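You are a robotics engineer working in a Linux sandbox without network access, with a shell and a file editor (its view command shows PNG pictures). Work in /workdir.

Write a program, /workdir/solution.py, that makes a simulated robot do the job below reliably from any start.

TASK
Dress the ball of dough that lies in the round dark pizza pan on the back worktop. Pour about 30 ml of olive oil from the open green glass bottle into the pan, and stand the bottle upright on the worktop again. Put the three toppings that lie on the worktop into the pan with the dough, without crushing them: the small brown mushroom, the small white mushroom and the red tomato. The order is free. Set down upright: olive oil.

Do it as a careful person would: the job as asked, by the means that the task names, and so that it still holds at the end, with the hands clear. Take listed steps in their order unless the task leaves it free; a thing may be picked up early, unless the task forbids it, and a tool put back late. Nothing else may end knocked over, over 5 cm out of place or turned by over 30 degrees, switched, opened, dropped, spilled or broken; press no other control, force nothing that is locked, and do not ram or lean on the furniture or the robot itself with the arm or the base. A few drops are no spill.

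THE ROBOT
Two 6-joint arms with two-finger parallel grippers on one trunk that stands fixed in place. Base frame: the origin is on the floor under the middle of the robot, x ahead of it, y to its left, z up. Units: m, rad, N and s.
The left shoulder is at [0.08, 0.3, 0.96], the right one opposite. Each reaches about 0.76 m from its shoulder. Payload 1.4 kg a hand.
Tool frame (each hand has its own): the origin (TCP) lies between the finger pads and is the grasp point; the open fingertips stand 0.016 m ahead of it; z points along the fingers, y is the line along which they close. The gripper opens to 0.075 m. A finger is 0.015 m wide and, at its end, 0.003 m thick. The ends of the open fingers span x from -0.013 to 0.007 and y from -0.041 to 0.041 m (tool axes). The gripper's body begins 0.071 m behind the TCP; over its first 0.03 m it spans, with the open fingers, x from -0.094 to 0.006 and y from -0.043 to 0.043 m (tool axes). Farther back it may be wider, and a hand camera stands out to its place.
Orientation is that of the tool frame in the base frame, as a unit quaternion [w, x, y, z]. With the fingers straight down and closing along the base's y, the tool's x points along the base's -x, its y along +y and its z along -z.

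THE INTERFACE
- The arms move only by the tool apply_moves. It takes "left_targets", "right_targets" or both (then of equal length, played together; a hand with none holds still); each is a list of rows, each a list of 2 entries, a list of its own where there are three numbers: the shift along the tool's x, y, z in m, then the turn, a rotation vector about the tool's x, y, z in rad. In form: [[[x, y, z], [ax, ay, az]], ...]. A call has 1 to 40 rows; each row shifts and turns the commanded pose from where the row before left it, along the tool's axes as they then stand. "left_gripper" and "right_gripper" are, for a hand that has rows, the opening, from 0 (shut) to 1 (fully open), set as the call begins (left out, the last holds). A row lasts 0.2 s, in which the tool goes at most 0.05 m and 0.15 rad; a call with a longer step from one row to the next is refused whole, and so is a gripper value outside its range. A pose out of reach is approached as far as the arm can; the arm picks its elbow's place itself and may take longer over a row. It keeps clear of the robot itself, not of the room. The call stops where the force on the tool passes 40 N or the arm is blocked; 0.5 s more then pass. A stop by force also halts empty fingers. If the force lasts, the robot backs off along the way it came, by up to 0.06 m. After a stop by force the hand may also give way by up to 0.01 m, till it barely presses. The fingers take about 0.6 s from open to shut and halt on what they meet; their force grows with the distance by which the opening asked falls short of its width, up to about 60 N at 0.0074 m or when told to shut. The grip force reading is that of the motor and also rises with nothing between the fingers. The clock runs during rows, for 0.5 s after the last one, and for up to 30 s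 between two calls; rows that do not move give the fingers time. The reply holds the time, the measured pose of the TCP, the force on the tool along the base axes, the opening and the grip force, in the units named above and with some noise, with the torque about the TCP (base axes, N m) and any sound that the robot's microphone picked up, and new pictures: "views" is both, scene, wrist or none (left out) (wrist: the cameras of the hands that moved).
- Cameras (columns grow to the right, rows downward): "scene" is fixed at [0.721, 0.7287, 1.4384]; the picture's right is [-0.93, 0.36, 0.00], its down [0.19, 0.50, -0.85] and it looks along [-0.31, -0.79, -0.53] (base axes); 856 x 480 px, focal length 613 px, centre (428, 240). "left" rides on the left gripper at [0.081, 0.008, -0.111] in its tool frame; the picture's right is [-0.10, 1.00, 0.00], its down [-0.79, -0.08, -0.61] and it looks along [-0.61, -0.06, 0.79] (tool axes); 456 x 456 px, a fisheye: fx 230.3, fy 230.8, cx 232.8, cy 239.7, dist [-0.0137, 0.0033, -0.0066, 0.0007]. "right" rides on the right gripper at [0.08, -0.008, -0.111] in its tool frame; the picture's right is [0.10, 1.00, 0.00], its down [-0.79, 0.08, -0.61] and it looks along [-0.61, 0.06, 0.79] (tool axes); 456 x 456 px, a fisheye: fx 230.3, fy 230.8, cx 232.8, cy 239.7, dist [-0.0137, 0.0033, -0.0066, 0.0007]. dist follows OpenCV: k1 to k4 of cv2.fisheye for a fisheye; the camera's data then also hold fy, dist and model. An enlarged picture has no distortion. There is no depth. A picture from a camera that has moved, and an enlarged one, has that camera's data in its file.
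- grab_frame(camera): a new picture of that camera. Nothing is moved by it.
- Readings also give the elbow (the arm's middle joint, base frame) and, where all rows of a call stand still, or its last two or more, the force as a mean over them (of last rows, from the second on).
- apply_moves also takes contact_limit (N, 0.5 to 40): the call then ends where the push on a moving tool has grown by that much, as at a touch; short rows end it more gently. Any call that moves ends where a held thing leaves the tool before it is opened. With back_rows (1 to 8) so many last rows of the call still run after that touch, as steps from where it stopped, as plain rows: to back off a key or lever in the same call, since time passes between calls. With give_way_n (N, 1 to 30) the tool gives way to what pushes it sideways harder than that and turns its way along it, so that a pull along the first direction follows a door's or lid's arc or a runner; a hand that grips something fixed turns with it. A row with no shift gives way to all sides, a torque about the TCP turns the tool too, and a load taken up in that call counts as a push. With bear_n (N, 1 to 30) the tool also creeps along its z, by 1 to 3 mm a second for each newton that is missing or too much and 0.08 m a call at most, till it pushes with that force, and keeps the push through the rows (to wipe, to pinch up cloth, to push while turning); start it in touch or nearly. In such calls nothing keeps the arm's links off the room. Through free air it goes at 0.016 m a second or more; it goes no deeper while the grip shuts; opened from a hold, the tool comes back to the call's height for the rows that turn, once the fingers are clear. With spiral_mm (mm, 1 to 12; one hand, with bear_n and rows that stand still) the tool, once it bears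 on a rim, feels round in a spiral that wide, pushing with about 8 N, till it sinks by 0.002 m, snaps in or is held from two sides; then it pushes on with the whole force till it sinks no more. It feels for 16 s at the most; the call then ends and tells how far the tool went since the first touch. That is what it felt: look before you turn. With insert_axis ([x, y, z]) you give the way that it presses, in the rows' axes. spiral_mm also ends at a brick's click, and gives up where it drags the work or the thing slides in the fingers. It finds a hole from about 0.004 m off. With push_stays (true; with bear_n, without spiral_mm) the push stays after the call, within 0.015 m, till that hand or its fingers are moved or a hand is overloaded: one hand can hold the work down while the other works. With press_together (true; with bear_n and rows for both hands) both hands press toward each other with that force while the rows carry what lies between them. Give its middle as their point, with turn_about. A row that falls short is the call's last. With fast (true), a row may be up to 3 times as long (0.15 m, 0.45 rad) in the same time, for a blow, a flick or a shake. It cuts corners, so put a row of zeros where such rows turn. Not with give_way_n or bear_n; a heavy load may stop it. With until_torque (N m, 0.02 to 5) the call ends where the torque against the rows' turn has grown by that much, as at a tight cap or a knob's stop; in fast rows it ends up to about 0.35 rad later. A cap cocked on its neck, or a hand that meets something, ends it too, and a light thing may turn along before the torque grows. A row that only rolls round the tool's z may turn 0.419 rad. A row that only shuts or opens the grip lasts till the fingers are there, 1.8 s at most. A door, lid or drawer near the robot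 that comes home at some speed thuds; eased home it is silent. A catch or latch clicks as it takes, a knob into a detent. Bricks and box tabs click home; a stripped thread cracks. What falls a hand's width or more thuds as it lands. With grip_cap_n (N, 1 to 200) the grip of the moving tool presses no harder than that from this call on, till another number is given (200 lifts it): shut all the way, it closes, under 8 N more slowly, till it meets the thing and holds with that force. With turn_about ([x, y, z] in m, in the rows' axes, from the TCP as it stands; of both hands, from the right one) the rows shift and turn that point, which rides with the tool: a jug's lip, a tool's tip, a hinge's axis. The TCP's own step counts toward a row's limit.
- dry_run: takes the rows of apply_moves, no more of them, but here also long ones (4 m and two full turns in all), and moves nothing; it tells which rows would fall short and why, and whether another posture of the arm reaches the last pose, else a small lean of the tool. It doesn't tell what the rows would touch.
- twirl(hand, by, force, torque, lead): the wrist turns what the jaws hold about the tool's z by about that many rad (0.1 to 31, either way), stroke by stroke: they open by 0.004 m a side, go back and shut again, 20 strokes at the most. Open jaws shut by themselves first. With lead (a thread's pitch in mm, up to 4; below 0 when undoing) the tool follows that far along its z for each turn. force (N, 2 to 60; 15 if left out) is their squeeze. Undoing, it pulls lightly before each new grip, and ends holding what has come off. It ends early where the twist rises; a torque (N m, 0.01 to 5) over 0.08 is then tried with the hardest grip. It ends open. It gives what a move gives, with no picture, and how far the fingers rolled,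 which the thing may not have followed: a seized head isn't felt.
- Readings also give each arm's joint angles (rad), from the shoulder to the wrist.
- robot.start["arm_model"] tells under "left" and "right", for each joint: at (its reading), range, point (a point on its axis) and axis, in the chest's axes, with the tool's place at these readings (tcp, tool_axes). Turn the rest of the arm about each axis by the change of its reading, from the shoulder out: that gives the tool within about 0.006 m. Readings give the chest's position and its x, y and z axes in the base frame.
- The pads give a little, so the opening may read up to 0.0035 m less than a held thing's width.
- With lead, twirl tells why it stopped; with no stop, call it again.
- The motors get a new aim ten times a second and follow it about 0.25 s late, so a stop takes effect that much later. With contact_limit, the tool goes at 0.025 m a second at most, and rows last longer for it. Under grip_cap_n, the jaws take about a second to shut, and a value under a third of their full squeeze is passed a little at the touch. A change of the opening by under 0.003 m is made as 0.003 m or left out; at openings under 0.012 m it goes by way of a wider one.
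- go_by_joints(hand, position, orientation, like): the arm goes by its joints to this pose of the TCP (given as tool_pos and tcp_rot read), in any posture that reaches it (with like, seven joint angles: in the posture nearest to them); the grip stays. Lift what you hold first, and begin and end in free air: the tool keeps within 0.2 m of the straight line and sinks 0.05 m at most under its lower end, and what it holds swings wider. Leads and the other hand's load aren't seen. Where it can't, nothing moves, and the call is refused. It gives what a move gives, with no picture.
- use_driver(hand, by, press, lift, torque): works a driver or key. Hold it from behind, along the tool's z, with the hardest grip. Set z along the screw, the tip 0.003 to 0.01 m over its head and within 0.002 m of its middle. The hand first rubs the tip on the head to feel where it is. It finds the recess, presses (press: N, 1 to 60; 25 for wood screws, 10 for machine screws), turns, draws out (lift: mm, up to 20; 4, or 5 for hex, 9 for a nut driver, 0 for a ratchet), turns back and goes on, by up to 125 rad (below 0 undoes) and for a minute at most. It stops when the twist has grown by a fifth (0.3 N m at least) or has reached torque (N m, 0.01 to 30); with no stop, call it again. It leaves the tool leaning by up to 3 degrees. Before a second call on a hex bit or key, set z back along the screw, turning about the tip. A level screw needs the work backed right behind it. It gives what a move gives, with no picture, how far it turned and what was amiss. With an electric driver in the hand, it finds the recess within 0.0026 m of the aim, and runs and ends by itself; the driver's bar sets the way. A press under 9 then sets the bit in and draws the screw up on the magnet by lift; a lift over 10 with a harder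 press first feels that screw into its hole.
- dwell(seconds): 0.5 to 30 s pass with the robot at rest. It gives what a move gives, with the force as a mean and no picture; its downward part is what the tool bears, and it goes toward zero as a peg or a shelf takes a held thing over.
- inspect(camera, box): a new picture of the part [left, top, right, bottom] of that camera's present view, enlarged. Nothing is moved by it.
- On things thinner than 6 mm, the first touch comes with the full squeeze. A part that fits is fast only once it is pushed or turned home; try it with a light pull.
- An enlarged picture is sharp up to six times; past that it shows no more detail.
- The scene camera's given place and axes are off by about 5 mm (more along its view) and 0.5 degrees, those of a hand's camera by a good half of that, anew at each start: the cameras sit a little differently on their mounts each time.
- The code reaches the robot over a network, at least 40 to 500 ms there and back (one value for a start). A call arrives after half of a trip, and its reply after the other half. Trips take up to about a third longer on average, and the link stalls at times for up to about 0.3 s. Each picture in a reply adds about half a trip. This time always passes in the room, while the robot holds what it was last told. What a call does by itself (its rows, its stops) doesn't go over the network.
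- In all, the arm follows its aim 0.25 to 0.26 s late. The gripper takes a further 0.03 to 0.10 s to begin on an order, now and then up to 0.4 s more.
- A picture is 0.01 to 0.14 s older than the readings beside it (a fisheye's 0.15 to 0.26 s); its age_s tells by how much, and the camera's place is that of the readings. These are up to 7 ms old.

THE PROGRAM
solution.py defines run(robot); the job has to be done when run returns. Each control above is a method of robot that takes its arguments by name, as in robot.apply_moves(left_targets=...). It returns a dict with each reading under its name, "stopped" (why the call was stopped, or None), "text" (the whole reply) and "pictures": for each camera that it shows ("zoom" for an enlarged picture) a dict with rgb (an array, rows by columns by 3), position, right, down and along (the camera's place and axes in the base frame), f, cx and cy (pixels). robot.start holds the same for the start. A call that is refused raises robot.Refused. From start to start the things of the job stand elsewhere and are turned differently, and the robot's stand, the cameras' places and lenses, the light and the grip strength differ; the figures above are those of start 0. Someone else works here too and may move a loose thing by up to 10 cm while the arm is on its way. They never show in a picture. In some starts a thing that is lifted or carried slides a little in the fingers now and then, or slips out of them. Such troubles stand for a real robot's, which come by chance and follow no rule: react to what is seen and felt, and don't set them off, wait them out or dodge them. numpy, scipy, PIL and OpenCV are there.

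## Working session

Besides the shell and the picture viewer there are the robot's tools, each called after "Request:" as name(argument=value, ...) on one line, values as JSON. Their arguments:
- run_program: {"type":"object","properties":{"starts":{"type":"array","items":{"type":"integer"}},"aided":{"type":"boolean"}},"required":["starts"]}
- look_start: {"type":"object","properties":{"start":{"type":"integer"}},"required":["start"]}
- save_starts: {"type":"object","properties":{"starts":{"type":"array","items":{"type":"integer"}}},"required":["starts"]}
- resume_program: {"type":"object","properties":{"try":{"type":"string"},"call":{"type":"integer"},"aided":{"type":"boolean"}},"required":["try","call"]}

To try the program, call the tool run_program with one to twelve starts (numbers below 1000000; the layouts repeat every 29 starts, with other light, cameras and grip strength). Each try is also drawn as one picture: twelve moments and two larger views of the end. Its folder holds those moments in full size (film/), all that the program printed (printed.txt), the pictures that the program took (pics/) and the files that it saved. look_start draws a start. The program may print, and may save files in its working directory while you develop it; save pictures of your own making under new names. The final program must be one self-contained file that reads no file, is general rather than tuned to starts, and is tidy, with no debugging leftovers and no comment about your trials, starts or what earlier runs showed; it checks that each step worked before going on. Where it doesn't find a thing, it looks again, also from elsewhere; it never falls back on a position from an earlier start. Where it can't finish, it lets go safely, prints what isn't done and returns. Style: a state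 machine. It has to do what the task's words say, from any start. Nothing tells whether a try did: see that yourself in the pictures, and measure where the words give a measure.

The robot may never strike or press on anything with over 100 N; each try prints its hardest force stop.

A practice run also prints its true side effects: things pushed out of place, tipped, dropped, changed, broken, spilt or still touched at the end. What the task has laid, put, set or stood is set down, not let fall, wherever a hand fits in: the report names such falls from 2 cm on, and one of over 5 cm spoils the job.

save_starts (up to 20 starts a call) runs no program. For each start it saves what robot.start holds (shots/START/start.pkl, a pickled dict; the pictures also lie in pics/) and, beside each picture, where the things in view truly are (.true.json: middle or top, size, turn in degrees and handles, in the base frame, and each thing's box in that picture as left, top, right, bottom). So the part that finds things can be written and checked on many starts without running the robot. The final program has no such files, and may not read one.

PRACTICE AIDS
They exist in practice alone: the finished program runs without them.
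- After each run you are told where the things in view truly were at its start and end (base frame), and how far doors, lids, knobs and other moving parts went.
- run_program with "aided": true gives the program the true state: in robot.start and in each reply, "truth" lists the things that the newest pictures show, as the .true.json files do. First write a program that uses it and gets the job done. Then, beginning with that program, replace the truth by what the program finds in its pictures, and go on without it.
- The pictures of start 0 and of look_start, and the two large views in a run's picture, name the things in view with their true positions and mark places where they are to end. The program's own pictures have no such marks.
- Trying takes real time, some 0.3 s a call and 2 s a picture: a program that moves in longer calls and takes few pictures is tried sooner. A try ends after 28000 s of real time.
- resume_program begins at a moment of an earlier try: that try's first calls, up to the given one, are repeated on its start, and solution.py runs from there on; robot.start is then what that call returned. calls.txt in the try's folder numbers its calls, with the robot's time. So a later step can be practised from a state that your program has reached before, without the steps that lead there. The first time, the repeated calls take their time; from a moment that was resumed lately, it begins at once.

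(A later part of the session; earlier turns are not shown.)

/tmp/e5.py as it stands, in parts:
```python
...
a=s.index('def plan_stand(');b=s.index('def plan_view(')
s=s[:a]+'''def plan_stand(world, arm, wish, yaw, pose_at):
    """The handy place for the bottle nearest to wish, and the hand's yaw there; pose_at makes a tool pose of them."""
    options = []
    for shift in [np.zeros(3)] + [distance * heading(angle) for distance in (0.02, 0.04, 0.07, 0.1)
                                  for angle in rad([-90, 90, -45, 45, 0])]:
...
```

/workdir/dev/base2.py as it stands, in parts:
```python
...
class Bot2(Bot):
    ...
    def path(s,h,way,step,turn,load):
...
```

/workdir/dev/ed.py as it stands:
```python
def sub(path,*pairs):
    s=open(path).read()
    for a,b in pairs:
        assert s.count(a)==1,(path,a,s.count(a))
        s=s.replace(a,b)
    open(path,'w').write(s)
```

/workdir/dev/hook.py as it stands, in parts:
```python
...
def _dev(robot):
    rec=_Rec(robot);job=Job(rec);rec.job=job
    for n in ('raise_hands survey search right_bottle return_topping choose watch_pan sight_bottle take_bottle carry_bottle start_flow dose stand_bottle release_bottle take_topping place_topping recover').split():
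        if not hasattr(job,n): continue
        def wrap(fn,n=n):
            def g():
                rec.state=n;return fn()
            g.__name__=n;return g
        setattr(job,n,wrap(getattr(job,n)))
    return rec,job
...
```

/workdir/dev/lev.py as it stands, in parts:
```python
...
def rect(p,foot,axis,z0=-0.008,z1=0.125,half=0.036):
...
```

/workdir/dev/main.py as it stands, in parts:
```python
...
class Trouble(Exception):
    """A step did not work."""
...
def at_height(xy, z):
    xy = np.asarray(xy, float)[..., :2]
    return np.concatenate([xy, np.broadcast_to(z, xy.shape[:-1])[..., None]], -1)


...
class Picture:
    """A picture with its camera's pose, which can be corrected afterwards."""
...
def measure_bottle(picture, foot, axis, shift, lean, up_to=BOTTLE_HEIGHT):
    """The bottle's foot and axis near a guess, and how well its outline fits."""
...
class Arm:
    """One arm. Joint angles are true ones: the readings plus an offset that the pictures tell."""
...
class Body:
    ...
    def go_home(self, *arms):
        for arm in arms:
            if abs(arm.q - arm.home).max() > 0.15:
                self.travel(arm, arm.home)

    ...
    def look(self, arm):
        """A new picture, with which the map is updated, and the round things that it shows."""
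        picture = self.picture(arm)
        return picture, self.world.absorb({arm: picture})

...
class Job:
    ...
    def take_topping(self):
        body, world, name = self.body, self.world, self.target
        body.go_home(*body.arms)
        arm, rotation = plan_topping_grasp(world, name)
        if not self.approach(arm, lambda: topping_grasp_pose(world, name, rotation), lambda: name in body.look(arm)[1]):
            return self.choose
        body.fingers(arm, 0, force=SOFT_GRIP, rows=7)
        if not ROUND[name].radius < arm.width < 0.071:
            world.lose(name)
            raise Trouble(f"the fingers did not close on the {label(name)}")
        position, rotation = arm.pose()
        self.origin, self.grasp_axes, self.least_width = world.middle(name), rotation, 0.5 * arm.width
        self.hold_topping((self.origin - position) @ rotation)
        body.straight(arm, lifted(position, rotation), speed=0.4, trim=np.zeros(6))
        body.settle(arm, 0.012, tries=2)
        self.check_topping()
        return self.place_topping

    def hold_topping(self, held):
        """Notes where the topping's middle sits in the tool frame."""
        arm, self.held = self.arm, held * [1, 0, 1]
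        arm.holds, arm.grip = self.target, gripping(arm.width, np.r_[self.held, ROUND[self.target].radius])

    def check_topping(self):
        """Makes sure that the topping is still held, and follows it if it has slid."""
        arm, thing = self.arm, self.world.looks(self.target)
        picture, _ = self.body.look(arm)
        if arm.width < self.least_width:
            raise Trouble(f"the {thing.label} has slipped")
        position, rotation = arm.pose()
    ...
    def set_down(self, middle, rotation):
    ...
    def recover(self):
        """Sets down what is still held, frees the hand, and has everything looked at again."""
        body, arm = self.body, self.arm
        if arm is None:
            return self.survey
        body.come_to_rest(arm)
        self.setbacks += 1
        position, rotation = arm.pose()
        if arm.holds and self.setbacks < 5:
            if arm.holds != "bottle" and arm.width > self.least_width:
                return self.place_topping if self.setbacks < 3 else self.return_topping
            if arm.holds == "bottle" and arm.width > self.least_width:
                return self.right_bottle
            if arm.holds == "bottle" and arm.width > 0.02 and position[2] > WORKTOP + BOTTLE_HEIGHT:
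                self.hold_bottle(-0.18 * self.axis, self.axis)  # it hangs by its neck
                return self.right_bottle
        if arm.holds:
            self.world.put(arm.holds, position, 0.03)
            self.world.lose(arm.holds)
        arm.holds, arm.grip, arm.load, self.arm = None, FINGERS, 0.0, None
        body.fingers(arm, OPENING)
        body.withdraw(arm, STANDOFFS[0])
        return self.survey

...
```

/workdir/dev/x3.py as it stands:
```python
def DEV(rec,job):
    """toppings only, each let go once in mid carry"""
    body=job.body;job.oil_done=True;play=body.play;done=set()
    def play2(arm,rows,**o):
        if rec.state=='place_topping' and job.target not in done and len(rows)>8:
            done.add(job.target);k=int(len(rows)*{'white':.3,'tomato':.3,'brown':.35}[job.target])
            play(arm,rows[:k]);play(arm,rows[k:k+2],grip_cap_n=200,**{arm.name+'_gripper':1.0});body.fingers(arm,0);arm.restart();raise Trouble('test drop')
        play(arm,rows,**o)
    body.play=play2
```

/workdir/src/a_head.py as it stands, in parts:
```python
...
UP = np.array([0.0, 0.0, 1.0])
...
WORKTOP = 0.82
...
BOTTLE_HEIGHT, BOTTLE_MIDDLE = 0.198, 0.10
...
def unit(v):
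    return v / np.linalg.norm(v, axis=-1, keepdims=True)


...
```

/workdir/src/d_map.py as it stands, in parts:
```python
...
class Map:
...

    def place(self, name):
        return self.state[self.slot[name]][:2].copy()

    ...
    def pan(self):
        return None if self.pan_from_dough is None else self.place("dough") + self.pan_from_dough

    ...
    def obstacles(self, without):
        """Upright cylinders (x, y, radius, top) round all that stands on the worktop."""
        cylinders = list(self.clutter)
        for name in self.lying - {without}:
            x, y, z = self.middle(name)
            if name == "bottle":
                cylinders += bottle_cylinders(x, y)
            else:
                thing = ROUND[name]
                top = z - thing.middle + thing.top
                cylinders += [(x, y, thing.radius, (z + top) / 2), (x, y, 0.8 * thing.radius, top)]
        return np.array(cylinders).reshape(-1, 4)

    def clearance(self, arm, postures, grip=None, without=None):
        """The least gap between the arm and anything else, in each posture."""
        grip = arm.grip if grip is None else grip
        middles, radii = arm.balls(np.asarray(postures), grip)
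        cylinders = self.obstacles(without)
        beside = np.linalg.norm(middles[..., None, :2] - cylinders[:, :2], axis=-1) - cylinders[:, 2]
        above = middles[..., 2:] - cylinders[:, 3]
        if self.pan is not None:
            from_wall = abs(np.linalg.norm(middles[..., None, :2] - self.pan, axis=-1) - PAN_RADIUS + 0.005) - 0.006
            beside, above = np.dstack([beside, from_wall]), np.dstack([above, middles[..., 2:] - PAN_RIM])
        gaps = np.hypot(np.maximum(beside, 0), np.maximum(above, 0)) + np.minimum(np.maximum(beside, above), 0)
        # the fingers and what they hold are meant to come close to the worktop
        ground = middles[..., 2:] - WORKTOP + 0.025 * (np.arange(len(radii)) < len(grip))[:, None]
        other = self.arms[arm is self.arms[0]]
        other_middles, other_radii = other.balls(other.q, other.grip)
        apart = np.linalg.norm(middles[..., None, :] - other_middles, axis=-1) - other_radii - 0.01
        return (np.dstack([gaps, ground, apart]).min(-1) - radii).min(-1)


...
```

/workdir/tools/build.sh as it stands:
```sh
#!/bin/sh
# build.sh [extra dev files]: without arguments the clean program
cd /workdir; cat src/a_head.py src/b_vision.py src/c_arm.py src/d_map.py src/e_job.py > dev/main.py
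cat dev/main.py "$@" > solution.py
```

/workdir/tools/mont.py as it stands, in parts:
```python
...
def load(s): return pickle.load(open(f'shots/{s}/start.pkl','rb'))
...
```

```bash
cd /workdir && python - <<'EOF'
import sys;sys.path.insert(0,'dev')
from ed import sub
sub('src/e_job.py',
("""        self.check_topping()
        if np.linalg.norm(world.pan - pan) > 0.02:
            return self.place_topping
        return self.set_down(middle + at_height(world.pan - pan, 0.0), rotation)
""","""        self.check_topping()
        if "dough" not in body.look(world.other(arm))[1] and self.setbacks == 0:
            raise Trouble("the pan is not in sight")
        if np.linalg.norm(world.pan - pan) > 0.02:
            return self.place_topping
        return self.set_down(middle + at_height(world.pan - pan, 0.0), rotation)

    def sight_pan(self):
        \"\"\"Takes the topping out of the way, so that both hands see the pan.\"\"\"
        self.body.go_home(self.arm)
        self.body.look(self.world.other(self.arm))
        self.check_topping()
        return self.place_topping
"""),
("return self.place_topping if self.setbacks < 3","return self.sight_pan if self.setbacks < 3"))
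sub('src/d_map.py',
("""    def place(self, name):""","""    def other(self, arm):
        return self.arms[arm is self.arms[0]]

    def place(self, name):"""),
("other = self.arms[arm is self.arms[0]]\n        other_m","other = self.other(arm)\n        other_m"),
("""        \"\"\"Upright cylinders (x, y, radius, top) round all that stands on the worktop.\"\"\"
        cylinders = list(self.clutter)
""","""        \"\"\"Upright cylinders (x, y, radius, top) round the shoulders and all that stands on the worktop.\"\"\"
        cylinders = [(*arm.shoulder[:2], 0.05, arm.shoulder[2] + 0.04) for arm in self.arms] + self.clutter
"""))
EOF
sed -i 's/sight_bottle take_bottle/sight_pan sight_bottle take_bottle/' dev/hook.py
tools/build.sh dev/hook.py && python -c "
import sys;sys.path.insert(0,'dev')
from main import *
import pickle
st=pickle.load(open('shots/0/start.pkl','rb'));a=Arm('left',st);print(a.points,a.shoulder)" && time python dev/p1.py
```

```text
[[0.0601 0.2998 0.919 ]
 [0.0801 0.2999 0.9599]
 [0.1986 0.3006 1.1958]
 [0.4409 0.302  1.1256]
 [0.4802 0.3023 1.0515]
 [0.4406 0.3024 1.0163]] [0.0601 0.2998 0.919 ]
0 W53/44 B h0.11 sw-0 P13 j6 -99 p5 e38 S0 | wR p51+0 sw0 g42 e125 @-120 s17 | tR p51+0 sw0 g39 e71 @180 s18 | bL p51+0 sw0 g33 e123 @120 s18
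1 W53/56 B h0.095 sw-0 P14 j6 -97 p5 e91 S0 | wR p58+0 sw0 g41 e97 @-120 s17 | tR p51+0 sw-0 g39 e56 @180 s18 | bL p58+0 sw0 g41 e136 @120 s18
2 W53/44 B h0.11 sw0 P13 j6 -99 p5 e38 S0 | wR p51+0 sw0 g42 e120 @-120 s17 | tR p51+0 sw0 g39 e83 @180 s18 | bL p51+0 sw0 g42 e116 @120 s18
3 W53/56 B h0.095 sw-0 P15 j6 -97 p5 e77 S0 | wR p58+0 sw0 g41 e112 @-120 s17 | tR p58+0 sw0 g38 e68 @180 s18 | bL p58+0 sw30 g33 e106 @120 s18
4 W53/56 B h0.095 sw0 P16 j6 -97 p5 e100 S0 | wR p58+0 sw-0 g41 e111 @-120 s17 | tR p58+0 sw0 g38 e75 @180 s16 | bL p58+0 sw0 g32 e129 @120 s18
5 W53/56 B h0.11 sw-0 P16 j6 -94 p14 e46 S0 | wR p58+0 sw0 g41 e119 @-135 s17 | tR p40+0 sw-0 g19 e31 @165 s16 | bL p51+0 sw0 g42 e109 @105 s17
6 W53/56 B h0.095 sw-0 P16 j6 -95 p14 e63 S0 | wR p58+0 sw-0 g41 e111 @-135 s17 | tR p58+0 sw-0 g38 e73 @165 s16 | bL p51+0 sw0 g27 e129 @105 s17
7 W53/56 B h0.095 sw24 P14 j6 -97 p5 e91 S0 | wR p58+0 sw-0 g41 e138 @-120 s17 | tR p58+0 sw0 g38 e100 @180 s18 | bL p58+0 sw0 g36 e118 @120 s18
8 W53/44 B h0.095 sw12 P16 j6 -97 p5 e58 S0 | wR p51+0 sw0 g42 e120 @-120 s17 | tR p51+0 sw0 g39 e55 @180 s18 | bL p51+0 sw0 g42 e110 @120 s18
9 W53/56 B h0.095 sw24 P16 j6 -95 p14 e79 S0 | wR p58+0 sw0 g41 e124 @-120 s17 | tR p58+0 sw-0 g38 e96 @180 s18 | bL p58+0 sw-0 g41 e132 @120 s18
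10 W53/56 B h0.095 sw-35 P16 j6 -95 p14 e102 S0 | wR p58+0 sw0 g41 e144 @-120 s17 | tR p51+0 sw0 g39 e71 @180 s16 | bL p58+0 sw0 g41 e134 @120 s18
11 W53/44 B h0.102 sw-0 P13 j6 -99 p5 e50 S0 | wR p51+0 sw0 g42 e97 @-120 s17 | tR p40+0 sw0 g19 e40 @180 s18 | bL p51+0 sw-0 g42 e122 @120 s18
12 W53/56 B h0.095 sw0 P15 j6 -97 p5 e77 S0 | wR p58+0 sw0 g41 e103 @-120 s17 | tR p58+0 sw0 g38 e56 @180 s18 | bL p58+0 sw30 g23 e67 @120 s18
13 W53/56 B h0.095 sw12 P17 j6 -97 p5 e87 S0 | wR p58+0 sw0 g41 e91 @-135 s17 | tR p51+0 sw0 g39 e57 @165 s15 | bL p58+0 sw0 g41 e123 @105 s17
14 W53/56 B h0.095 sw-0 P16 j6 -97 p5 e100 S0 | wR p58+0 sw-0 g41 e135 @-120 s17 | tR p51+0 sw-0 g39 e65 @180 s16 | bL p58+0 sw0 g41 e115 @120 s18
15 W53/56 B h0.102 sw0 P16 j6 -94 p14 e107 S0 | wR p58+0 sw0 g41 e125 @-120 s17 | tR p51+0 sw0 g39 e65 @180 s16 | bL p82+0 sw30 g30 e104 @120 s16
16 W53/56 B h0.11 sw0 P13 j6 -99 p5 e90 S0 | wR p58+0 sw0 g41 e130 @-120 s17 | tR p58+0 sw0 g38 e92 @180 s16 | bL p58+0 sw15 g27 e131 @120 s18
17 W53/56 B h0.11 sw-0 P16 j6 -94 p14 e67 S0 | wR p58+0 sw0 g41 e127 @-120 s17 | tR p58+0 sw0 g38 e78 @180 s18 | bL p58+0 sw0 g41 e133 @120 s18
18 W53/56 B h0.095 sw-36 P14 j6 -97 p5 e91 S0 | wR p58+0 sw-0 g41 e122 @-120 s17 | tR p58+0 sw0 g38 e73 @180 s18 | bL p58+0 sw0 g32 e105 @120 s18
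19 W53/56 B h0.11 sw0 P16 j6 -94 p14 e80 S0 | wR p58+0 sw-0 g41 e128 @-120 s17 | tR p58+0 sw0 g38 e63 @180 s18 | bL p58+0 sw-0 g41 e132 @120 s18
20 W53/56 B h0.095 sw24 P16 j6 -97 p5 e87 S0 | wR p58+0 sw-0 g41 e124 @-135 s17 | tR p51+0 sw0 g39 e64 @165 s15 | bL p58+0 sw0 g34 e112 @105 s17
21 W53/56 B h0.095 sw-0 P14 j6 -97 p5 e91 S0 | wR p58+0 sw0 g41 e132 @-120 s17 | tR p58+0 sw0 g38 e73 @180 s18 | bL p45+7 sw-60 g29 e112 @120 s13
22 W53/56 B h0.095 sw-0 P16 j6 -95 p14 e102 S0 | wR p58+0 sw0 g41 e135 @-120 s17 | tR p58+0 sw0 g38 e85 @180 s16 | bL p51+0 sw60 g32 e118 @120 s18
23 W53/56 B h0.11 sw0 P16 j6 -94 p14 e92 S0 | wR p58+0 sw-0 g41 e124 @-120 s17 | tR p58+0 sw0 g38 e82 @180 s16 | bL p58+0 sw0 g38 e132 @120 s18
24 W53/56 B h0.095 sw24 P16 j6 -95 p14 e79 S0 | wR p58+0 sw0 g41 e129 @-120 s17 | tR p58+0 sw0 g28 e58 @180 s18 | bL p58+0 sw0 g41 e124 @120 s18
25 W53/56 B h0.095 sw0 P15 j6 -97 p5 e77 S0 | wR p58+0 sw0 g41 e112 @-120 s17 | tR p33+7 sw0 g4 e39 @180 s13 | bL p51+0 sw60 g26 e92 @120 s18
26 W53/56 B h0.102 sw0 P12 j6 -97 p5 e86 S40 | wR p58+0 sw0 g29 e147 @-120 s17 | tR p58+0 sw0 g38 e107 @180 s18 | bL p74+0 sw15 g21 e85 @120 s18
27 W53/56 B h0.095 sw0 P14 j6 -97 p5 e91 S0 | wR p58+0 sw0 g41 e120 @-120 s17 | tR p45+0 sw0 g32 e65 @180 s17 | bL p45+0 sw-60 g28 e106 @120 s18
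28 W53/56 B h0.11 sw0 P16 j6 -94 p14 e92 S0 | wR p58+0 sw0 g41 e133 @-120 s17 | tR p58+0 sw0 g38 e65 @180 s16 | bL p58+0 sw0 g41 e137 @120 s18
2.891706705093384
real	1m37.172s
user	1m36.283s
sys	0m0.292s
```

```bash
cd /workdir && python - <<'EOF'
import sys;sys.path.insert(0,'dev')
from ed import sub
sub('src/d_map.py',
("""[(*arm.shoulder[:2], 0.05, arm.shoulder[2] + 0.04) for arm in self.arms]""","""[(*arm.points[1, :2], 0.05, arm.points[1, 2] + 0.04) for arm in self.arms]"""))
EOF
tools/build.sh dev/hook.py dev/x8.py && python dev/p1.py | cut -c1-150 | awk '{print}' | tail -32 | cut -c1-140 | grep -n -i -E "trouble|cannot|no " ; echo done
```

```text
done
```

Request:
run_program(starts=[1,13,22], aided=true)

```text
start 1: the program ran to its end; ended at 400 s after 278 calls; force stops 0; side effects: none; picture: runs/028_start1/film.png
truly, at the start (base frame, m): olive oil bottle middle [0.515, 0.298, 0.919], turned -30.0 degrees; pizza pan middle [0.57, 0.0, 0.831], turned -90.0 degrees; back counter worktop top [0.648, -0.305, 0.82], turned -90.0 degrees; mushroom middle [0.377, 0.205, 0.842], turned -88.0 degrees; mushroom middle [0.537, -0.291, 0.842], turned -98.0 degrees; tomato middle [0.668, -0.317, 0.846], turned -20.0 degrees; lid middle [0.6, 0.4, 0.828], turned -90.0 degrees; dough ball middle [0.57, 0.0, 0.844]; pepper mill middle [0.673, 0.241, 0.871], turned -90.0 degrees; pepper mill head middle [0.673, 0.241, 0.943], turned to 0.0 degrees (shut 0.0, open 360.0); top left back counter drawer middle [0.588, 0.484, 0.709], slid to 0.0 (shut 0.0, open 0.455); middle back counter cupboard door middle [0.397, -0.403, 0.47], turned to 0.0 degrees (shut 0.0, open 94.0); mixer bowl middle [0.58, 0.617, 0.936], turned -90.0 degrees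; stand mixer beater middle [0.58, 0.635, 0.951], turned to 0.0 degrees (shut 0.0, open 180.0)
truly, at the end (base frame, m): olive oil bottle middle [0.514, 0.297, 0.919], turned -24.0 degrees; pizza pan middle [0.57, 0.0, 0.831], turned -90.0 degrees; back counter worktop top [0.648, -0.305, 0.82], turned -90.0 degrees; mushroom middle [0.549, 0.098, 0.846], turned -113.0 degrees; mushroom middle [0.498, -0.067, 0.846], turned -73.0 degrees; tomato middle [0.474, 0.03, 0.85], turned -2.0 degrees; pepper mill head middle [0.673, 0.241, 0.943], turned to 0.0 degrees (shut 0.0, open 360.0); lid middle [0.6, 0.4, 0.828], turned -90.0 degrees
truly, parts that move: pepper mill head turns from 0 (shut) to 360 (open) degrees: 0 at the start, 0 to 0 on the way, 0 at the end; top left back counter drawer slides from 0 (shut) to 455 (open) mm: 0 at the start, 0 to 0 on the way, 0 at the end; middle back counter cupboard door turns from 0 (shut) to 94 (open) degrees: 0 at the start, 0 to 0 on the way, 0 at the end; stand mixer beater turns from 0 (shut) to 180 (open) degrees: 0 at the start, 0 to 0 on the way, 0 at the end; stand mixer head turns from 0 (shut) to 50 (open) degrees: -0 at the start, -0 to -0 on the way, -0 at the end; stand mixer speed dial turns from 0 (shut) to 120 (open) degrees: 0 at the start, 0 to 0 on the way, 0 at the end; left back counter cupboard door turns from 0 (shut) to 94 (open) degrees: 0 at the start, 0 to 0 on the way, 0 at the end; second left back counter drawer slides from 0 (shut) to 455 (open) mm: 0 at the start, 0 to 0 on the way, 0 at the end
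fake p1 dough [-0.013 -0.05 ]
fake b bottle [-0.018  0.048]
fake white white [-0.053 -0.01 ]
fake p2 dough [-0.065 -0.049]
fake tomato tomato [-0.001  0.09 ]
fake brown brown [-0.03   0.046]
Done, with about 30 ml of oil.

start 13: the program ran to its end; ended at 430 s after 292 calls; force stops 0; side effects: none; picture: runs/028_start13/film.png
truly, at the start (base frame, m): olive oil bottle middle [0.598, 0.311, 0.919], turned 152.0 degrees; pizza pan middle [0.62, 0.05, 0.831], turned -90.0 degrees; back counter worktop top [0.698, -0.255, 0.82], turned -90.0 degrees; mushroom middle [0.444, 0.354, 0.842], turned 137.0 degrees; mushroom middle [0.551, -0.231, 0.842], turned 172.0 degrees; tomato middle [0.667, -0.294, 0.846], turned 135.0 degrees; lid middle [0.65, 0.45, 0.828], turned -90.0 degrees; pepper mill middle [0.723, 0.291, 0.871], turned -90.0 degrees; pepper mill head middle [0.723, 0.291, 0.943], turned to 0.0 degrees (shut 0.0, open 360.0); dough ball middle [0.62, 0.05, 0.844]; top left back counter drawer middle [0.638, 0.534, 0.709], slid to 0.0 (shut 0.0, open 0.455); middle back counter cupboard door middle [0.447, -0.353, 0.47], turned to 0.0 degrees (shut 0.0, open 94.0); caper jar middle [0.807, 0.44, 0.886], turned -140.0 degrees; lid middle [0.807, 0.44, 0.949], turned -140.0 degrees
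truly, at the end (base frame, m): olive oil bottle middle [0.602, 0.311, 0.919], turned 150.0 degrees; pizza pan middle [0.62, 0.05, 0.831], turned -90.0 degrees; back counter worktop top [0.698, -0.255, 0.82], turned -90.0 degrees; mushroom middle [0.596, 0.148, 0.846], turned 96.0 degrees; mushroom middle [0.553, -0.017, 0.846], turned 149.0 degrees; tomato middle [0.522, 0.077, 0.85], turned 158.0 degrees
truly, parts that move: pepper mill head turns from 0 (shut) to 360 (open) degrees: 0 at the start, 0 to 0 on the way, 0 at the end; top left back counter drawer slides from 0 (shut) to 455 (open) mm: 0 at the start, 0 to 0 on the way, 0 at the end; middle back counter cupboard door turns from 0 (shut) to 94 (open) degrees: 0 at the start, 0 to 0 on the way, 0 at the end; stand mixer beater turns from 0 (shut) to 180 (open) degrees: 0 at the start, 0 to 0 on the way, 0 at the end; stand mixer speed dial turns from 0 (shut) to 120 (open) degrees: 0 at the start, 0 to 0 on the way, 0 at the end; stand mixer head turns from 0 (shut) to 50 (open) degrees: -0 at the start, -0 to -0 on the way, -0 at the end; left back counter cupboard door turns from 0 (shut) to 94 (open) degrees: 0 at the start, 0 to 0 on the way, 0 at the end; second left back counter drawer slides from 0 (shut) to 455 (open) mm: 0 at the start, 0 to 0 on the way, 0 at the end
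fake p1 dough [-0.077  0.02 ]
fake b bottle [0.016 0.074]
fake white white [ 0.053 -0.006]
fake p2 dough [-0.094  0.022]
fake tomato tomato [-0.031 -0.049]
place_topping: the pan is not in sight
fake brown brown [-0.06 -0.07]
Done, with about 31 ml of oil.

start 22: the program ran to its end; ended at 392 s after 286 calls; force stops 0; side effects: none; picture: runs/028_start22/film.png
truly, at the start (base frame, m): olive oil bottle middle [0.462, 0.342, 0.919], turned 73.0 degrees; pizza pan middle [0.52, 0.0, 0.831], turned -90.0 degrees; back counter worktop top [0.598, -0.305, 0.82], turned -90.0 degrees; mushroom middle [0.421, 0.248, 0.842], turned 73.0 degrees; mushroom middle [0.395, -0.296, 0.842], turned 7.0 degrees; tomato middle [0.575, -0.302, 0.846], turned 128.0 degrees; mixer bowl middle [0.53, 0.617, 0.936], turned -90.0 degrees; stand mixer beater middle [0.53, 0.635, 0.951], turned to 0.0 degrees (shut 0.0, open 180.0); lid middle [0.55, 0.4, 0.828], turned -90.0 degrees; top left back counter drawer middle [0.538, 0.484, 0.709], slid to 0.0 (shut 0.0, open 0.455); stand mixer middle [0.6, 0.635, 0.932], turned -90.0 degrees; dough ball middle [0.52, 0.0, 0.844]; second left back counter drawer middle [0.538, 0.484, 0.581], slid to 0.0 (shut 0.0, open 0.455); stand mixer head middle [0.611, 0.635, 1.106], turned to -0.0 degrees (shut 0.0, open 50.0); caper jar middle [0.707, 0.39, 0.886], turned -140.0 degrees; lid middle [0.707, 0.39, 0.949], turned -140.0 degrees
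truly, at the end (base frame, m): olive oil bottle middle [0.462, 0.341, 0.919], turned 74.0 degrees; pizza pan middle [0.52, 0.0, 0.831], turned -90.0 degrees; back counter worktop top [0.598, -0.305, 0.82], turned -90.0 degrees; mushroom middle [0.5, 0.098, 0.846], turned -7.0 degrees; mushroom middle [0.466, -0.083, 0.846], turned 36.0 degrees; tomato middle [0.422, 0.01, 0.85], turned 148.0 degrees; pepper mill head middle [0.623, 0.241, 0.943], turned to 0.0 degrees (shut 0.0, open 360.0); lid middle [0.55, 0.4, 0.828], turned -90.0 degrees; pepper mill middle [0.623, 0.241, 0.871], turned -90.0 degrees
truly, parts that move: stand mixer beater turns from 0 (shut) to 180 (open) degrees: 0 at the start, 0 to 0 on the way, 0 at the end; top left back counter drawer slides from 0 (shut) to 455 (open) mm: 0 at the start, 0 to 0 on the way, 0 at the end; second left back counter drawer slides from 0 (shut) to 455 (open) mm: 0 at the start, 0 to 0 on the way, 0 at the end; stand mixer head turns from 0 (shut) to 50 (open) degrees: -0 at the start, -0 to -0 on the way, -0 at the end; pepper mill head turns from 0 (shut) to 360 (open) degrees: 0 at the start, 0 to 0 on the way, 0 at the end; middle back counter cupboard door turns from 0 (shut) to 94 (open) degrees: 0 at the start, 0 to 0 on the way, 0 at the end; stand mixer speed dial turns from 0 (shut) to 120 (open) degrees: 0 at the start, 0 to 0 on the way, 0 at the end; left back counter cupboard door turns from 0 (shut) to 94 (open) degrees: 0 at the start, 0 to 0 on the way, 0 at the end
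fake p1 dough [-0.06   0.001]
fake b bottle [0.032 0.073]
fake white white [-0.094 -0.03 ]
fake p2 dough [-0.028 -0.049]
fake tomato tomato [-0.04  -0.037]
fake brown brown [-0.077 -0.051]
take_topping: the brown mushroom is not where it was
Done, with about 30 ml of oil.
```

```bash
cd /workdir && cat dev/lev.py; echo -----; cat dev/lev2.py; ls runs/028_start13/pics | head -80 | tr '\n' ' '; head -30 runs/028_start13/calls.txt | cut -c1-200
```

```text
import sys;sys.path.insert(0,'dev')
from main import *
import pickle
np.set_printoptions(precision=3,suppress=True,linewidth=200)
RES=0.0003
def rect(p,foot,axis,z0=-0.008,z1=0.125,half=0.036):
    v=p.position-foot;e1=unit(v-axis*(v@axis));e2=np.cross(axis,e1)
    y,z=np.meshgrid(np.arange(-half,half,RES),np.arange(z1,z0,-RES))
    d=v@e1;R=0.0305
    # unwrap the near wall
    x=np.sqrt(np.maximum(R*R-y*y,0))
    im=p.sample(p.rgb,p.project(foot+y[...,None]*e2+x[...,None]*e1+z[...,None]*axis))[...,::-1]
    im=np.clip(255*(im/max(np.percentile(im,70)*2.2,60))**.7,0,255).astype(np.uint8).copy()
    for k in range(0,125,5):
        r=int(round((z1-k/1e3)/RES));im[r,:(22 if k%10==0 else 10)]=(0,255,255);im[r,-(22 if k%10==0 else 10):]=(0,255,255)
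        if k%10==0:cv2.putText(im,str(k),(0,r-2),0,.38,(0,255,255))
    return im
def views(run):
    L=pickle.load(open(f'runs/{run}/log.pkl','rb'));arms=Arm('left',L[0][2]),Arm('right',L[0][2]);out=[]
    for i,(n,kw,r,note) in enumerate(L[1:-1],1):
        if 'left_joint angles' in r:
            for a in arms:a.read(r)
        if n=='grab_frame' and kw['camera']=='left' and note['state'] in('take_bottle','carry_bottle','stand_bottle','release_bottle'):
            x=L[i+1][3]['x'];p=Picture(r['pictures']['left']);p.correct(*arms[0].correction(x[:6]))
            pos,rot=arms[0].pose(arms[0].reading+x[:6])
            if note['arms']['left'][4]: f,a,q=measure_bottle(p,pos+rot@note['foot'],rot@note['axis'],.008,.05,up_to=.085)
            else: f,a,q=measure_bottle(p,at_height(x[24:26],WORKTOP),UP,.005,.015)
            out.append((i,note['state'],p,f,a,q))
    return out
if __name__=='__main__':
    rows=[]
    for run in sys.argv[1:]:
        V=views(run);ims=[]
        for i,st,p,f,a,q in V[:2]+V[-5:]:
            im=rect(p,f,a);cv2.putText(im,f'{i} {st[:5]} {q:.2f} t{np.degrees(np.arccos(a[2])):.1f}',(30,12),0,.45,(255,255,255));ims.append(im)
        rows.append(np.hstack(ims))
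    cv2.imwrite('view/a.png',np.vstack(rows))
-----
from lev import *
def zviews(run):
    L=pickle.load(open(f'runs/{run}/log.pkl','rb'));arms=Arm('left',L[0][2]),Arm('right',L[0][2]);out=[]
    for i,(n,kw,r,note) in enumerate(L[1:-1],1):
        if 'left_joint angles' in r:
            for a in arms:a.read(r)
        if n=='inspect' and kw['camera']=='left':
            x=note['x'];p=Picture(r['pictures']['zoom']);p.correct(*arms[0].correction(x[:6]))
            pos,rot=arms[0].pose(arms[0].reading+x[:6])
            if note['arms']['left'][4]: f,a,q=measure_bottle(p,pos+rot@note['foot'],rot@note['axis'],.006,.04,up_to=.085)
            else: f,a,q=measure_bottle(p,at_height(x[24:26],WORKTOP),UP,.004,.01,up_to=.1)
            out.append((i,note['state'],p,f,a,q))
    return out
if __name__=='__main__':
    rows=[]
    for run in sys.argv[1:]:
        V=zviews(run);ims=[]
        pick=[[v for v in V if v[1]==s] for s in('take_bottle','release_bottle','carry_bottle','right_bottle')]
        for i,st,p,f,a,q in [x[-1] for x in pick]:
            im=rect(p,f,a,z0=-.005,z1=.09);cv2.putText(im,f'{run[9:]}:{i} {st[:5]} {q:.2f} t{np.degrees(np.arccos(a[2])):.1f}',(30,12),0,.45,(255,255,255));ims.append(im)
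        rows.append(np.hstack(ims))
    if len(rows)%2: rows.append(0*rows[0])
    cv2.imwrite('view/a.png',np.vstack([np.hstack(rows[k:k+2]) for k in range(0,len(rows),2)]))
000_left.json 000_left.png 000_right.json 000_right.png 000_scene.json 000_scene.png 005_left.json 005_left.png 007_right.json 007_right.png 008_scene.json 008_scene.png 013_left.json 013_left.png 017_left.json 017_left.png 026_left.json 026_left.png 031_left.json 031_left.png 038_left.json 038_left.png 041_right.json 041_right.png 044_right.json 044_right.png 049_left.json 049_left.png 051_right.json 051_right.png 058_right.json 058_right.png 059_zoom.json 059_zoom.png 062_zoom.json 062_zoom.png 064_zoom.json 064_zoom.png 066_zoom.json 066_zoom.png 069_zoom.json 069_zoom.png 071_zoom.json 071_zoom.png 073_zoom.json 073_zoom.png 075_zoom.json 075_zoom.png 078_zoom.json 078_zoom.png 080_zoom.json 080_zoom.png 082_zoom.json 082_zoom.png 084_zoom.json 084_zoom.png 087_zoom.json 087_zoom.png 089_zoom.json 089_zoom.png 091_zoom.json 091_zoom.png 093_zoom.json 093_zoom.png 096_zoom.json 096_zoom.png 098_zoom.json 098_zoom.png 100_zoom.json 100_zoom.png 102_zoom.json 102_zoom.png 105_zoom.json 105_zoom.png 107_zoom.json 107_zoom.png 109_zoom.json 109_zoom.png 111_zoom.json 111_zoom.png 1 4.0 s apply_moves
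2 8.6 s apply_moves
3 9.8 s dwell
4 9.9 s grab_frame
5 11.2 s dwell
6 11.4 s grab_frame
7 11.6 s grab_frame
8 15.8 s apply_moves
9 18.7 s apply_moves
10 19.9 s dwell
11 20.1 s grab_frame
12 26.6 s apply_moves
13 28.0 s dwell
14 28.1 s grab_frame
15 30.2 s apply_moves
16 31.4 s dwell
17 32.5 s apply_moves
18 33.7 s dwell
19 34.8 s apply_moves
20 35.9 s dwell
21 37.1 s dwell
22 37.4 s grab_frame
23 39.5 s apply_moves
24 40.7 s dwell
25 41.9 s dwell
26 42.0 s grab_frame
27 44.3 s apply_moves
28 47.0 s apply_moves
29 49.5 s apply_moves
30 50.6 s dwell
```

```bash
cd /workdir && cat > dev/lev3.py <<'EOF'
"""oil level before and after, from the saved pictures of a run (no log needed)"""
from lev import *
import glob,json
from PIL import Image
def load(f):
    d=json.load(open(f[:-4]+'.json'));d=d.get('camera',d);d['rgb']=np.array(Image.open(f).convert('RGB'));return Picture(d)
def fit(p):
    way=unit(p.axes[:,2]*[1,1,0]);best=(0,)
    for dist in(.165,.18,.195):
        for side in(-.02,0,.02):
            foot=at_height(p.position+dist*way+side*np.cross(UP,way),WORKTOP)
            f,a,q=measure_bottle(p,foot,UP,.012,.06)
            if q>best[0]:best=q,f,a
    return measure_bottle(p,*best[1:],.004,.02)
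def pair(run):
    P=[(f,load(f)) for f in sorted(glob.glob(f'runs/{run}/pics/*_left.png'))];P=[(f,p) for f,p in P if p.axes[2,2]>0.08 and p.position[2]<0.93]
    return [(f,p,*fit(p)) for f,p in(P[0],P[-1])]
if __name__=='__main__':
    ims=[]
    for run in sys.argv[1:]:
        for f,p,foot,a,q in pair(run):
            im=rect(p,foot,a,z0=-.005,z1=.085,half=.03);cv2.putText(im,f'{run[9:]}:{f.split("/")[-1][:3]} {q:.2f} d{1e3*np.linalg.norm((p.position-foot)[:2]):.0f} h{1e3*(p.position-foot)@a:.0f}',(26,12),0,.42,(255,255,255));ims.append(im)
    while len(ims)%6:ims.append(0*ims[0])
    cv2.imwrite('view/a.png',np.vstack([np.hstack(ims[k:k+6]) for k in range(0,len(ims),6)]))
EOF
tools/build.sh dev/hook.py; cat runs/028_start13/pics/013_left.json | head -c 600; time python dev/lev3.py 028_start1 028_start13 028_start22
```

```text
{"position": [0.4024, 0.3676, 1.0803], "right": [-0.0027, 0.9923, 0.1235], "down": [0.2601, -0.1186, 0.9583], "along": [0.9656, 0.0348, -0.2579], "f": 230.3, "cx": 232.8, "cy": 239.7, "fy": 230.8, "dist": [-0.0137, 0.0033, -0.0066, 0.0007], "model": "fisheye", "age_s": 0.181}
real	0m4.337s
user	0m7.740s
sys	0m0.116s
```

View /workdir/view/a.png

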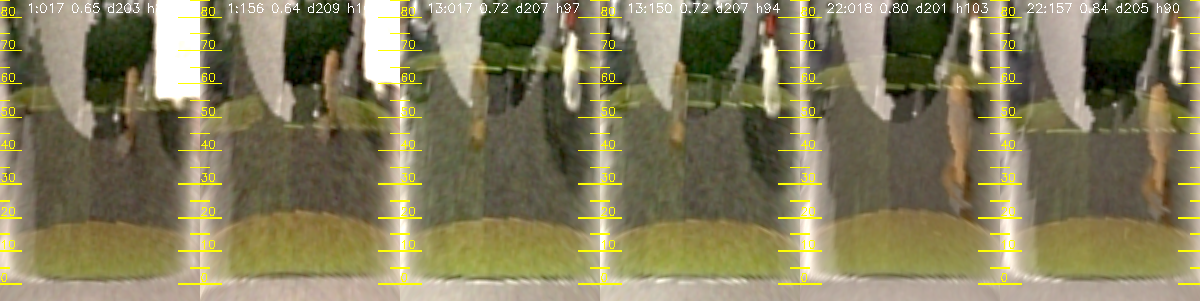

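```bash
cd /workdir && python dev/lev.py 028_start1 028_start22 && python dev/pud.py 028_start1 2>&1 | tail -5; ls view
```

```text
                             ~~~~~~~~~^^^^^^^^^^^^^^^^^^^^^^^^^^^^^^^^^^^^^^^^^^^^^^^^^^^^^^^^^^
    return _nx.concatenate(arrs, 0, dtype=dtype, casting=casting)
           ~~~~~~~~~~~~~~~^^^^^^^^^^^^^^^^^^^^^^^^^^^^^^^^^^^^^^^
ValueError: need at least one array to concatenate
a.png
b.png
l1.png
l2.png
scenes0.png
scenes1.png
scenes2.png
scenes3.png
```

View /workdir/view/a.png

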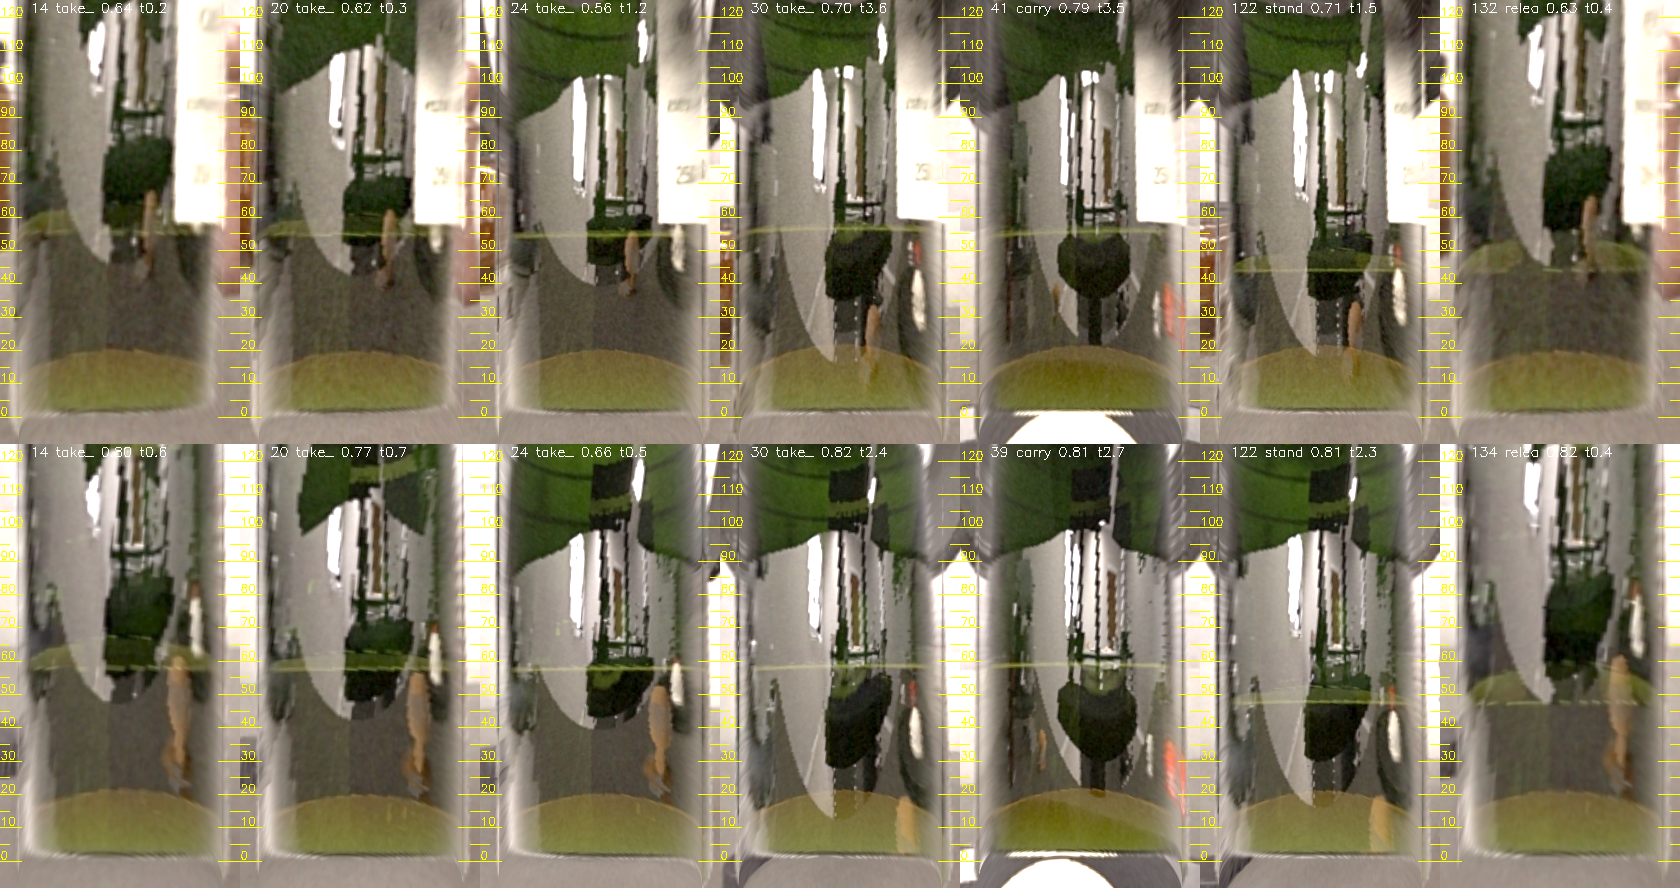

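```bash
cd /workdir && python - <<'EOF'
import sys;sys.path.insert(0,'dev')
from ed import sub
sub('dev/lev3.py',("""    return [(f,p,*fit(p)) for f,p in(P[0],P[-1])]
""","""    two=P[0],P[-1];F=[fit(p) for f,p in two];a=unit(F[0][1]+F[1][1]);out=[]
    for (f,p),(foot,a0,q) in zip(two,F):
        foot=foot+BOTTLE_MIDDLE*(a0-a)
        for s in(.004,.002,.001): foot,_,q=measure_bottle(p,foot,a,s,1e-5)
        out.append((f,p,foot,a,q))
    return out
"""))
EOF
python dev/lev3.py 028_start1 028_start13 028_start22
```

```text
(no output)
```

View /workdir/view/a.png

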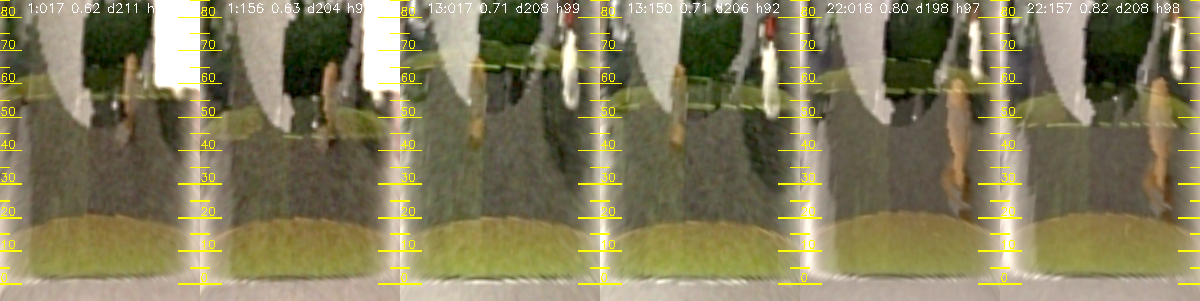

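```bash
cd /workdir && tools/build.sh dev/hook.py dev/x3.py
```

```text
(no output)
```

Request:
run_program(starts=[13,24,5], aided=true)

```text
start 13: the program ran to its end; ended at 378 s after 271 calls; force stops 0; side effects: mushroom on the floor; mushroom on the floor; mushroom was dropped, not set down; mushroom was let fall 103 cm into its place; picture: runs/029_start13/film.png
truly, at the start (base frame, m): olive oil bottle middle [0.598, 0.311, 0.919], turned 152.0 degrees; pizza pan middle [0.62, 0.05, 0.831], turned -90.0 degrees; back counter worktop top [0.698, -0.255, 0.82], turned -90.0 degrees; mushroom middle [0.444, 0.354, 0.842], turned 137.0 degrees; mushroom middle [0.551, -0.231, 0.842], turned 172.0 degrees; tomato middle [0.667, -0.294, 0.846], turned 135.0 degrees; lid middle [0.65, 0.45, 0.828], turned -90.0 degrees; pepper mill middle [0.723, 0.291, 0.871], turned -90.0 degrees; pepper mill head middle [0.723, 0.291, 0.943], turned to 0.0 degrees (shut 0.0, open 360.0); dough ball middle [0.62, 0.05, 0.844]; top left back counter drawer middle [0.638, 0.534, 0.709], slid to 0.0 (shut 0.0, open 0.455); middle back counter cupboard door middle [0.447, -0.353, 0.47], turned to 0.0 degrees (shut 0.0, open 94.0); caper jar middle [0.807, 0.44, 0.886], turned -140.0 degrees; lid middle [0.807, 0.44, 0.949], turned -140.0 degrees
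truly, at the end (base frame, m): olive oil bottle middle [0.598, 0.311, 0.919], turned 152.0 degrees; pizza pan middle [0.62, 0.05, 0.831], turned -90.0 degrees; back counter worktop top [0.698, -0.255, 0.82], turned -90.0 degrees; mushroom middle [0.364, 0.281, 0.02], turned 154.0 degrees; tomato middle [0.52, 0.023, 0.85], turned 171.0 degrees
truly, parts that move: pepper mill head turns from 0 (shut) to 360 (open) degrees: 0 at the start, 0 to 0 on the way, 0 at the end; top left back counter drawer slides from 0 (shut) to 455 (open) mm: 0 at the start, 0 to 0 on the way, 0 at the end; middle back counter cupboard door turns from 0 (shut) to 94 (open) degrees: 0 at the start, 0 to 0 on the way, 0 at the end; stand mixer beater turns from 0 (shut) to 180 (open) degrees: 0 at the start, 0 to 0 on the way, 0 at the end; left back counter cupboard door turns from 0 (shut) to 94 (open) degrees: 0 at the start, 0 to 0 on the way, 0 at the end; second left back counter drawer slides from 0 (shut) to 455 (open) mm: 0 at the start, 0 to 0 on the way, 0 at the end
place_topping: test drop
place_topping: test drop
place_topping: test drop
Not done: the white mushroom is not in the pan; the brown mushroom is not in the pan; the brown mushroom was not seen in order at the end; the white mushroom was not seen in order at the end

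start 24: the program ran to its end; ended at 301 s after 226 calls; force stops 0; side effects: none; picture: runs/029_start24/film.png
truly, at the start (base frame, m): olive oil bottle middle [0.572, 0.175, 0.919], turned 163.0 degrees; pizza pan middle [0.57, -0.05, 0.831], turned -90.0 degrees; back counter worktop top [0.648, -0.355, 0.82], turned -90.0 degrees; mushroom middle [0.437, 0.228, 0.842], turned 60.0 degrees; mushroom middle [0.421, -0.319, 0.842], turned 72.0 degrees; tomato middle [0.635, -0.28, 0.846], turned 169.0 degrees; lid middle [0.6, 0.35, 0.828], turned -90.0 degrees; top left back counter drawer middle [0.588, 0.434, 0.709], slid to 0.0 (shut 0.0, open 0.455); pepper mill middle [0.673, 0.191, 0.871], turned -90.0 degrees; pepper mill head middle [0.673, 0.191, 0.943], turned to 0.0 degrees (shut 0.0, open 360.0); dough ball middle [0.57, -0.05, 0.844]; mixer bowl middle [0.58, 0.567, 0.936], turned -90.0 degrees; stand mixer beater middle [0.58, 0.585, 0.951], turned to 0.0 degrees (shut 0.0, open 180.0); caper jar middle [0.757, 0.34, 0.886], turned -140.0 degrees; lid middle [0.757, 0.34, 0.949], turned -140.0 degrees; second left back counter drawer middle [0.588, 0.434, 0.581], slid to 0.0 (shut 0.0, open 0.455)
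truly, at the end (base frame, m): olive oil bottle middle [0.572, 0.175, 0.919], turned 163.0 degrees; pizza pan middle [0.57, -0.05, 0.831], turned -90.0 degrees; back counter worktop top [0.648, -0.355, 0.82], turned -90.0 degrees; mushroom middle [0.524, 0.03, 0.843], turned 34.0 degrees; mushroom middle [0.519, -0.141, 0.846], turned 94.0 degrees; tomato middle [0.471, -0.051, 0.847], turned -128.0 degrees; pepper mill head middle [0.673, 0.191, 0.943], turned to 0.0 degrees (shut 0.0, open 360.0); lid middle [0.6, 0.35, 0.828], turned -90.0 degrees
truly, parts that move: top left back counter drawer slides from 0 (shut) to 455 (open) mm: 0 at the start, 0 to 0 on the way, 0 at the end; pepper mill head turns from 0 (shut) to 360 (open) degrees: 0 at the start, 0 to 0 on the way, 0 at the end; stand mixer beater turns from 0 (shut) to 180 (open) degrees: 0 at the start, 0 to 0 on the way, 0 at the end; second left back counter drawer slides from 0 (shut) to 455 (open) mm: 0 at the start, 0 to 0 on the way, 0 at the end; middle back counter cupboard door turns from 0 (shut) to 94 (open) degrees: 0 at the start, 0 to 0 on the way, 0 at the end; left back counter cupboard door turns from 0 (shut) to 94 (open) degrees: 0 at the start, 0 to 0 on the way, 0 at the end; stand mixer head turns from 0 (shut) to 50 (open) degrees: -0 at the start, -0 to -0 on the way, -0 at the end
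place_topping: test drop
place_topping: test drop
place_topping: test drop
Done, with about 0 ml of oil.

start 5: the program ran to its end; ended at 332 s after 218 calls; force stops 0; side effects: mushroom on the floor; picture: runs/029_start5/film.png
truly, at the start (base frame, m): olive oil bottle middle [0.633, 0.208, 0.919], turned 162.0 degrees; pizza pan middle [0.62, -0.05, 0.831], turned -90.0 degrees; back counter worktop top [0.698, -0.355, 0.82], turned -90.0 degrees; mushroom middle [0.522, 0.222, 0.842], turned -60.0 degrees; mushroom middle [0.46, -0.322, 0.842], turned 64.0 degrees; tomato middle [0.741, -0.292, 0.846], turned 11.0 degrees; lid middle [0.65, 0.35, 0.828], turned -90.0 degrees; top left back counter drawer middle [0.638, 0.434, 0.709], slid to 0.0 (shut 0.0, open 0.455); dough ball middle [0.62, -0.05, 0.844]; pepper mill middle [0.723, 0.191, 0.871], turned -90.0 degrees; pepper mill head middle [0.723, 0.191, 0.943], turned to 0.0 degrees (shut 0.0, open 360.0); mixer bowl middle [0.63, 0.567, 0.936], turned -90.0 degrees; stand mixer beater middle [0.63, 0.585, 0.951], turned to 0.0 degrees (shut 0.0, open 180.0); caper jar middle [0.807, 0.34, 0.886], turned -140.0 degrees; second left back counter drawer middle [0.638, 0.434, 0.581], slid to 0.0 (shut 0.0, open 0.455); lid middle [0.807, 0.34, 0.949], turned -140.0 degrees
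truly, at the end (base frame, m): olive oil bottle middle [0.633, 0.208, 0.919], turned 162.0 degrees; pizza pan middle [0.62, -0.05, 0.831], turned -90.0 degrees; back counter worktop top [0.698, -0.355, 0.82], turned -90.0 degrees; mushroom middle [0.556, -0.137, 0.843], turned 79.0 degrees; tomato middle [0.519, -0.051, 0.85], turned 44.0 degrees
truly, parts that move: top left back counter drawer slides from 0 (shut) to 455 (open) mm: 0 at the start, 0 to 0 on the way, 0 at the end; pepper mill head turns from 0 (shut) to 360 (open) degrees: 0 at the start, 0 to 0 on the way, 0 at the end; stand mixer beater turns from 0 (shut) to 180 (open) degrees: 0 at the start, 0 to 0 on the way, 0 at the end; second left back counter drawer slides from 0 (shut) to 455 (open) mm: 0 at the start, 0 to 0 on the way, 0 at the end; middle back counter cupboard door turns from 0 (shut) to 94 (open) degrees: 0 at the start, 0 to 0 on the way, 0 at the end; left back counter cupboard door turns from 0 (shut) to 94 (open) degrees: 0 at the start, 0 to 0 on the way, 0 at the end
place_topping: test drop
place_topping: test drop
place_topping: test drop
take_topping: the brown mushroom is not where it was
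Done, with about 0 ml of oil.
```

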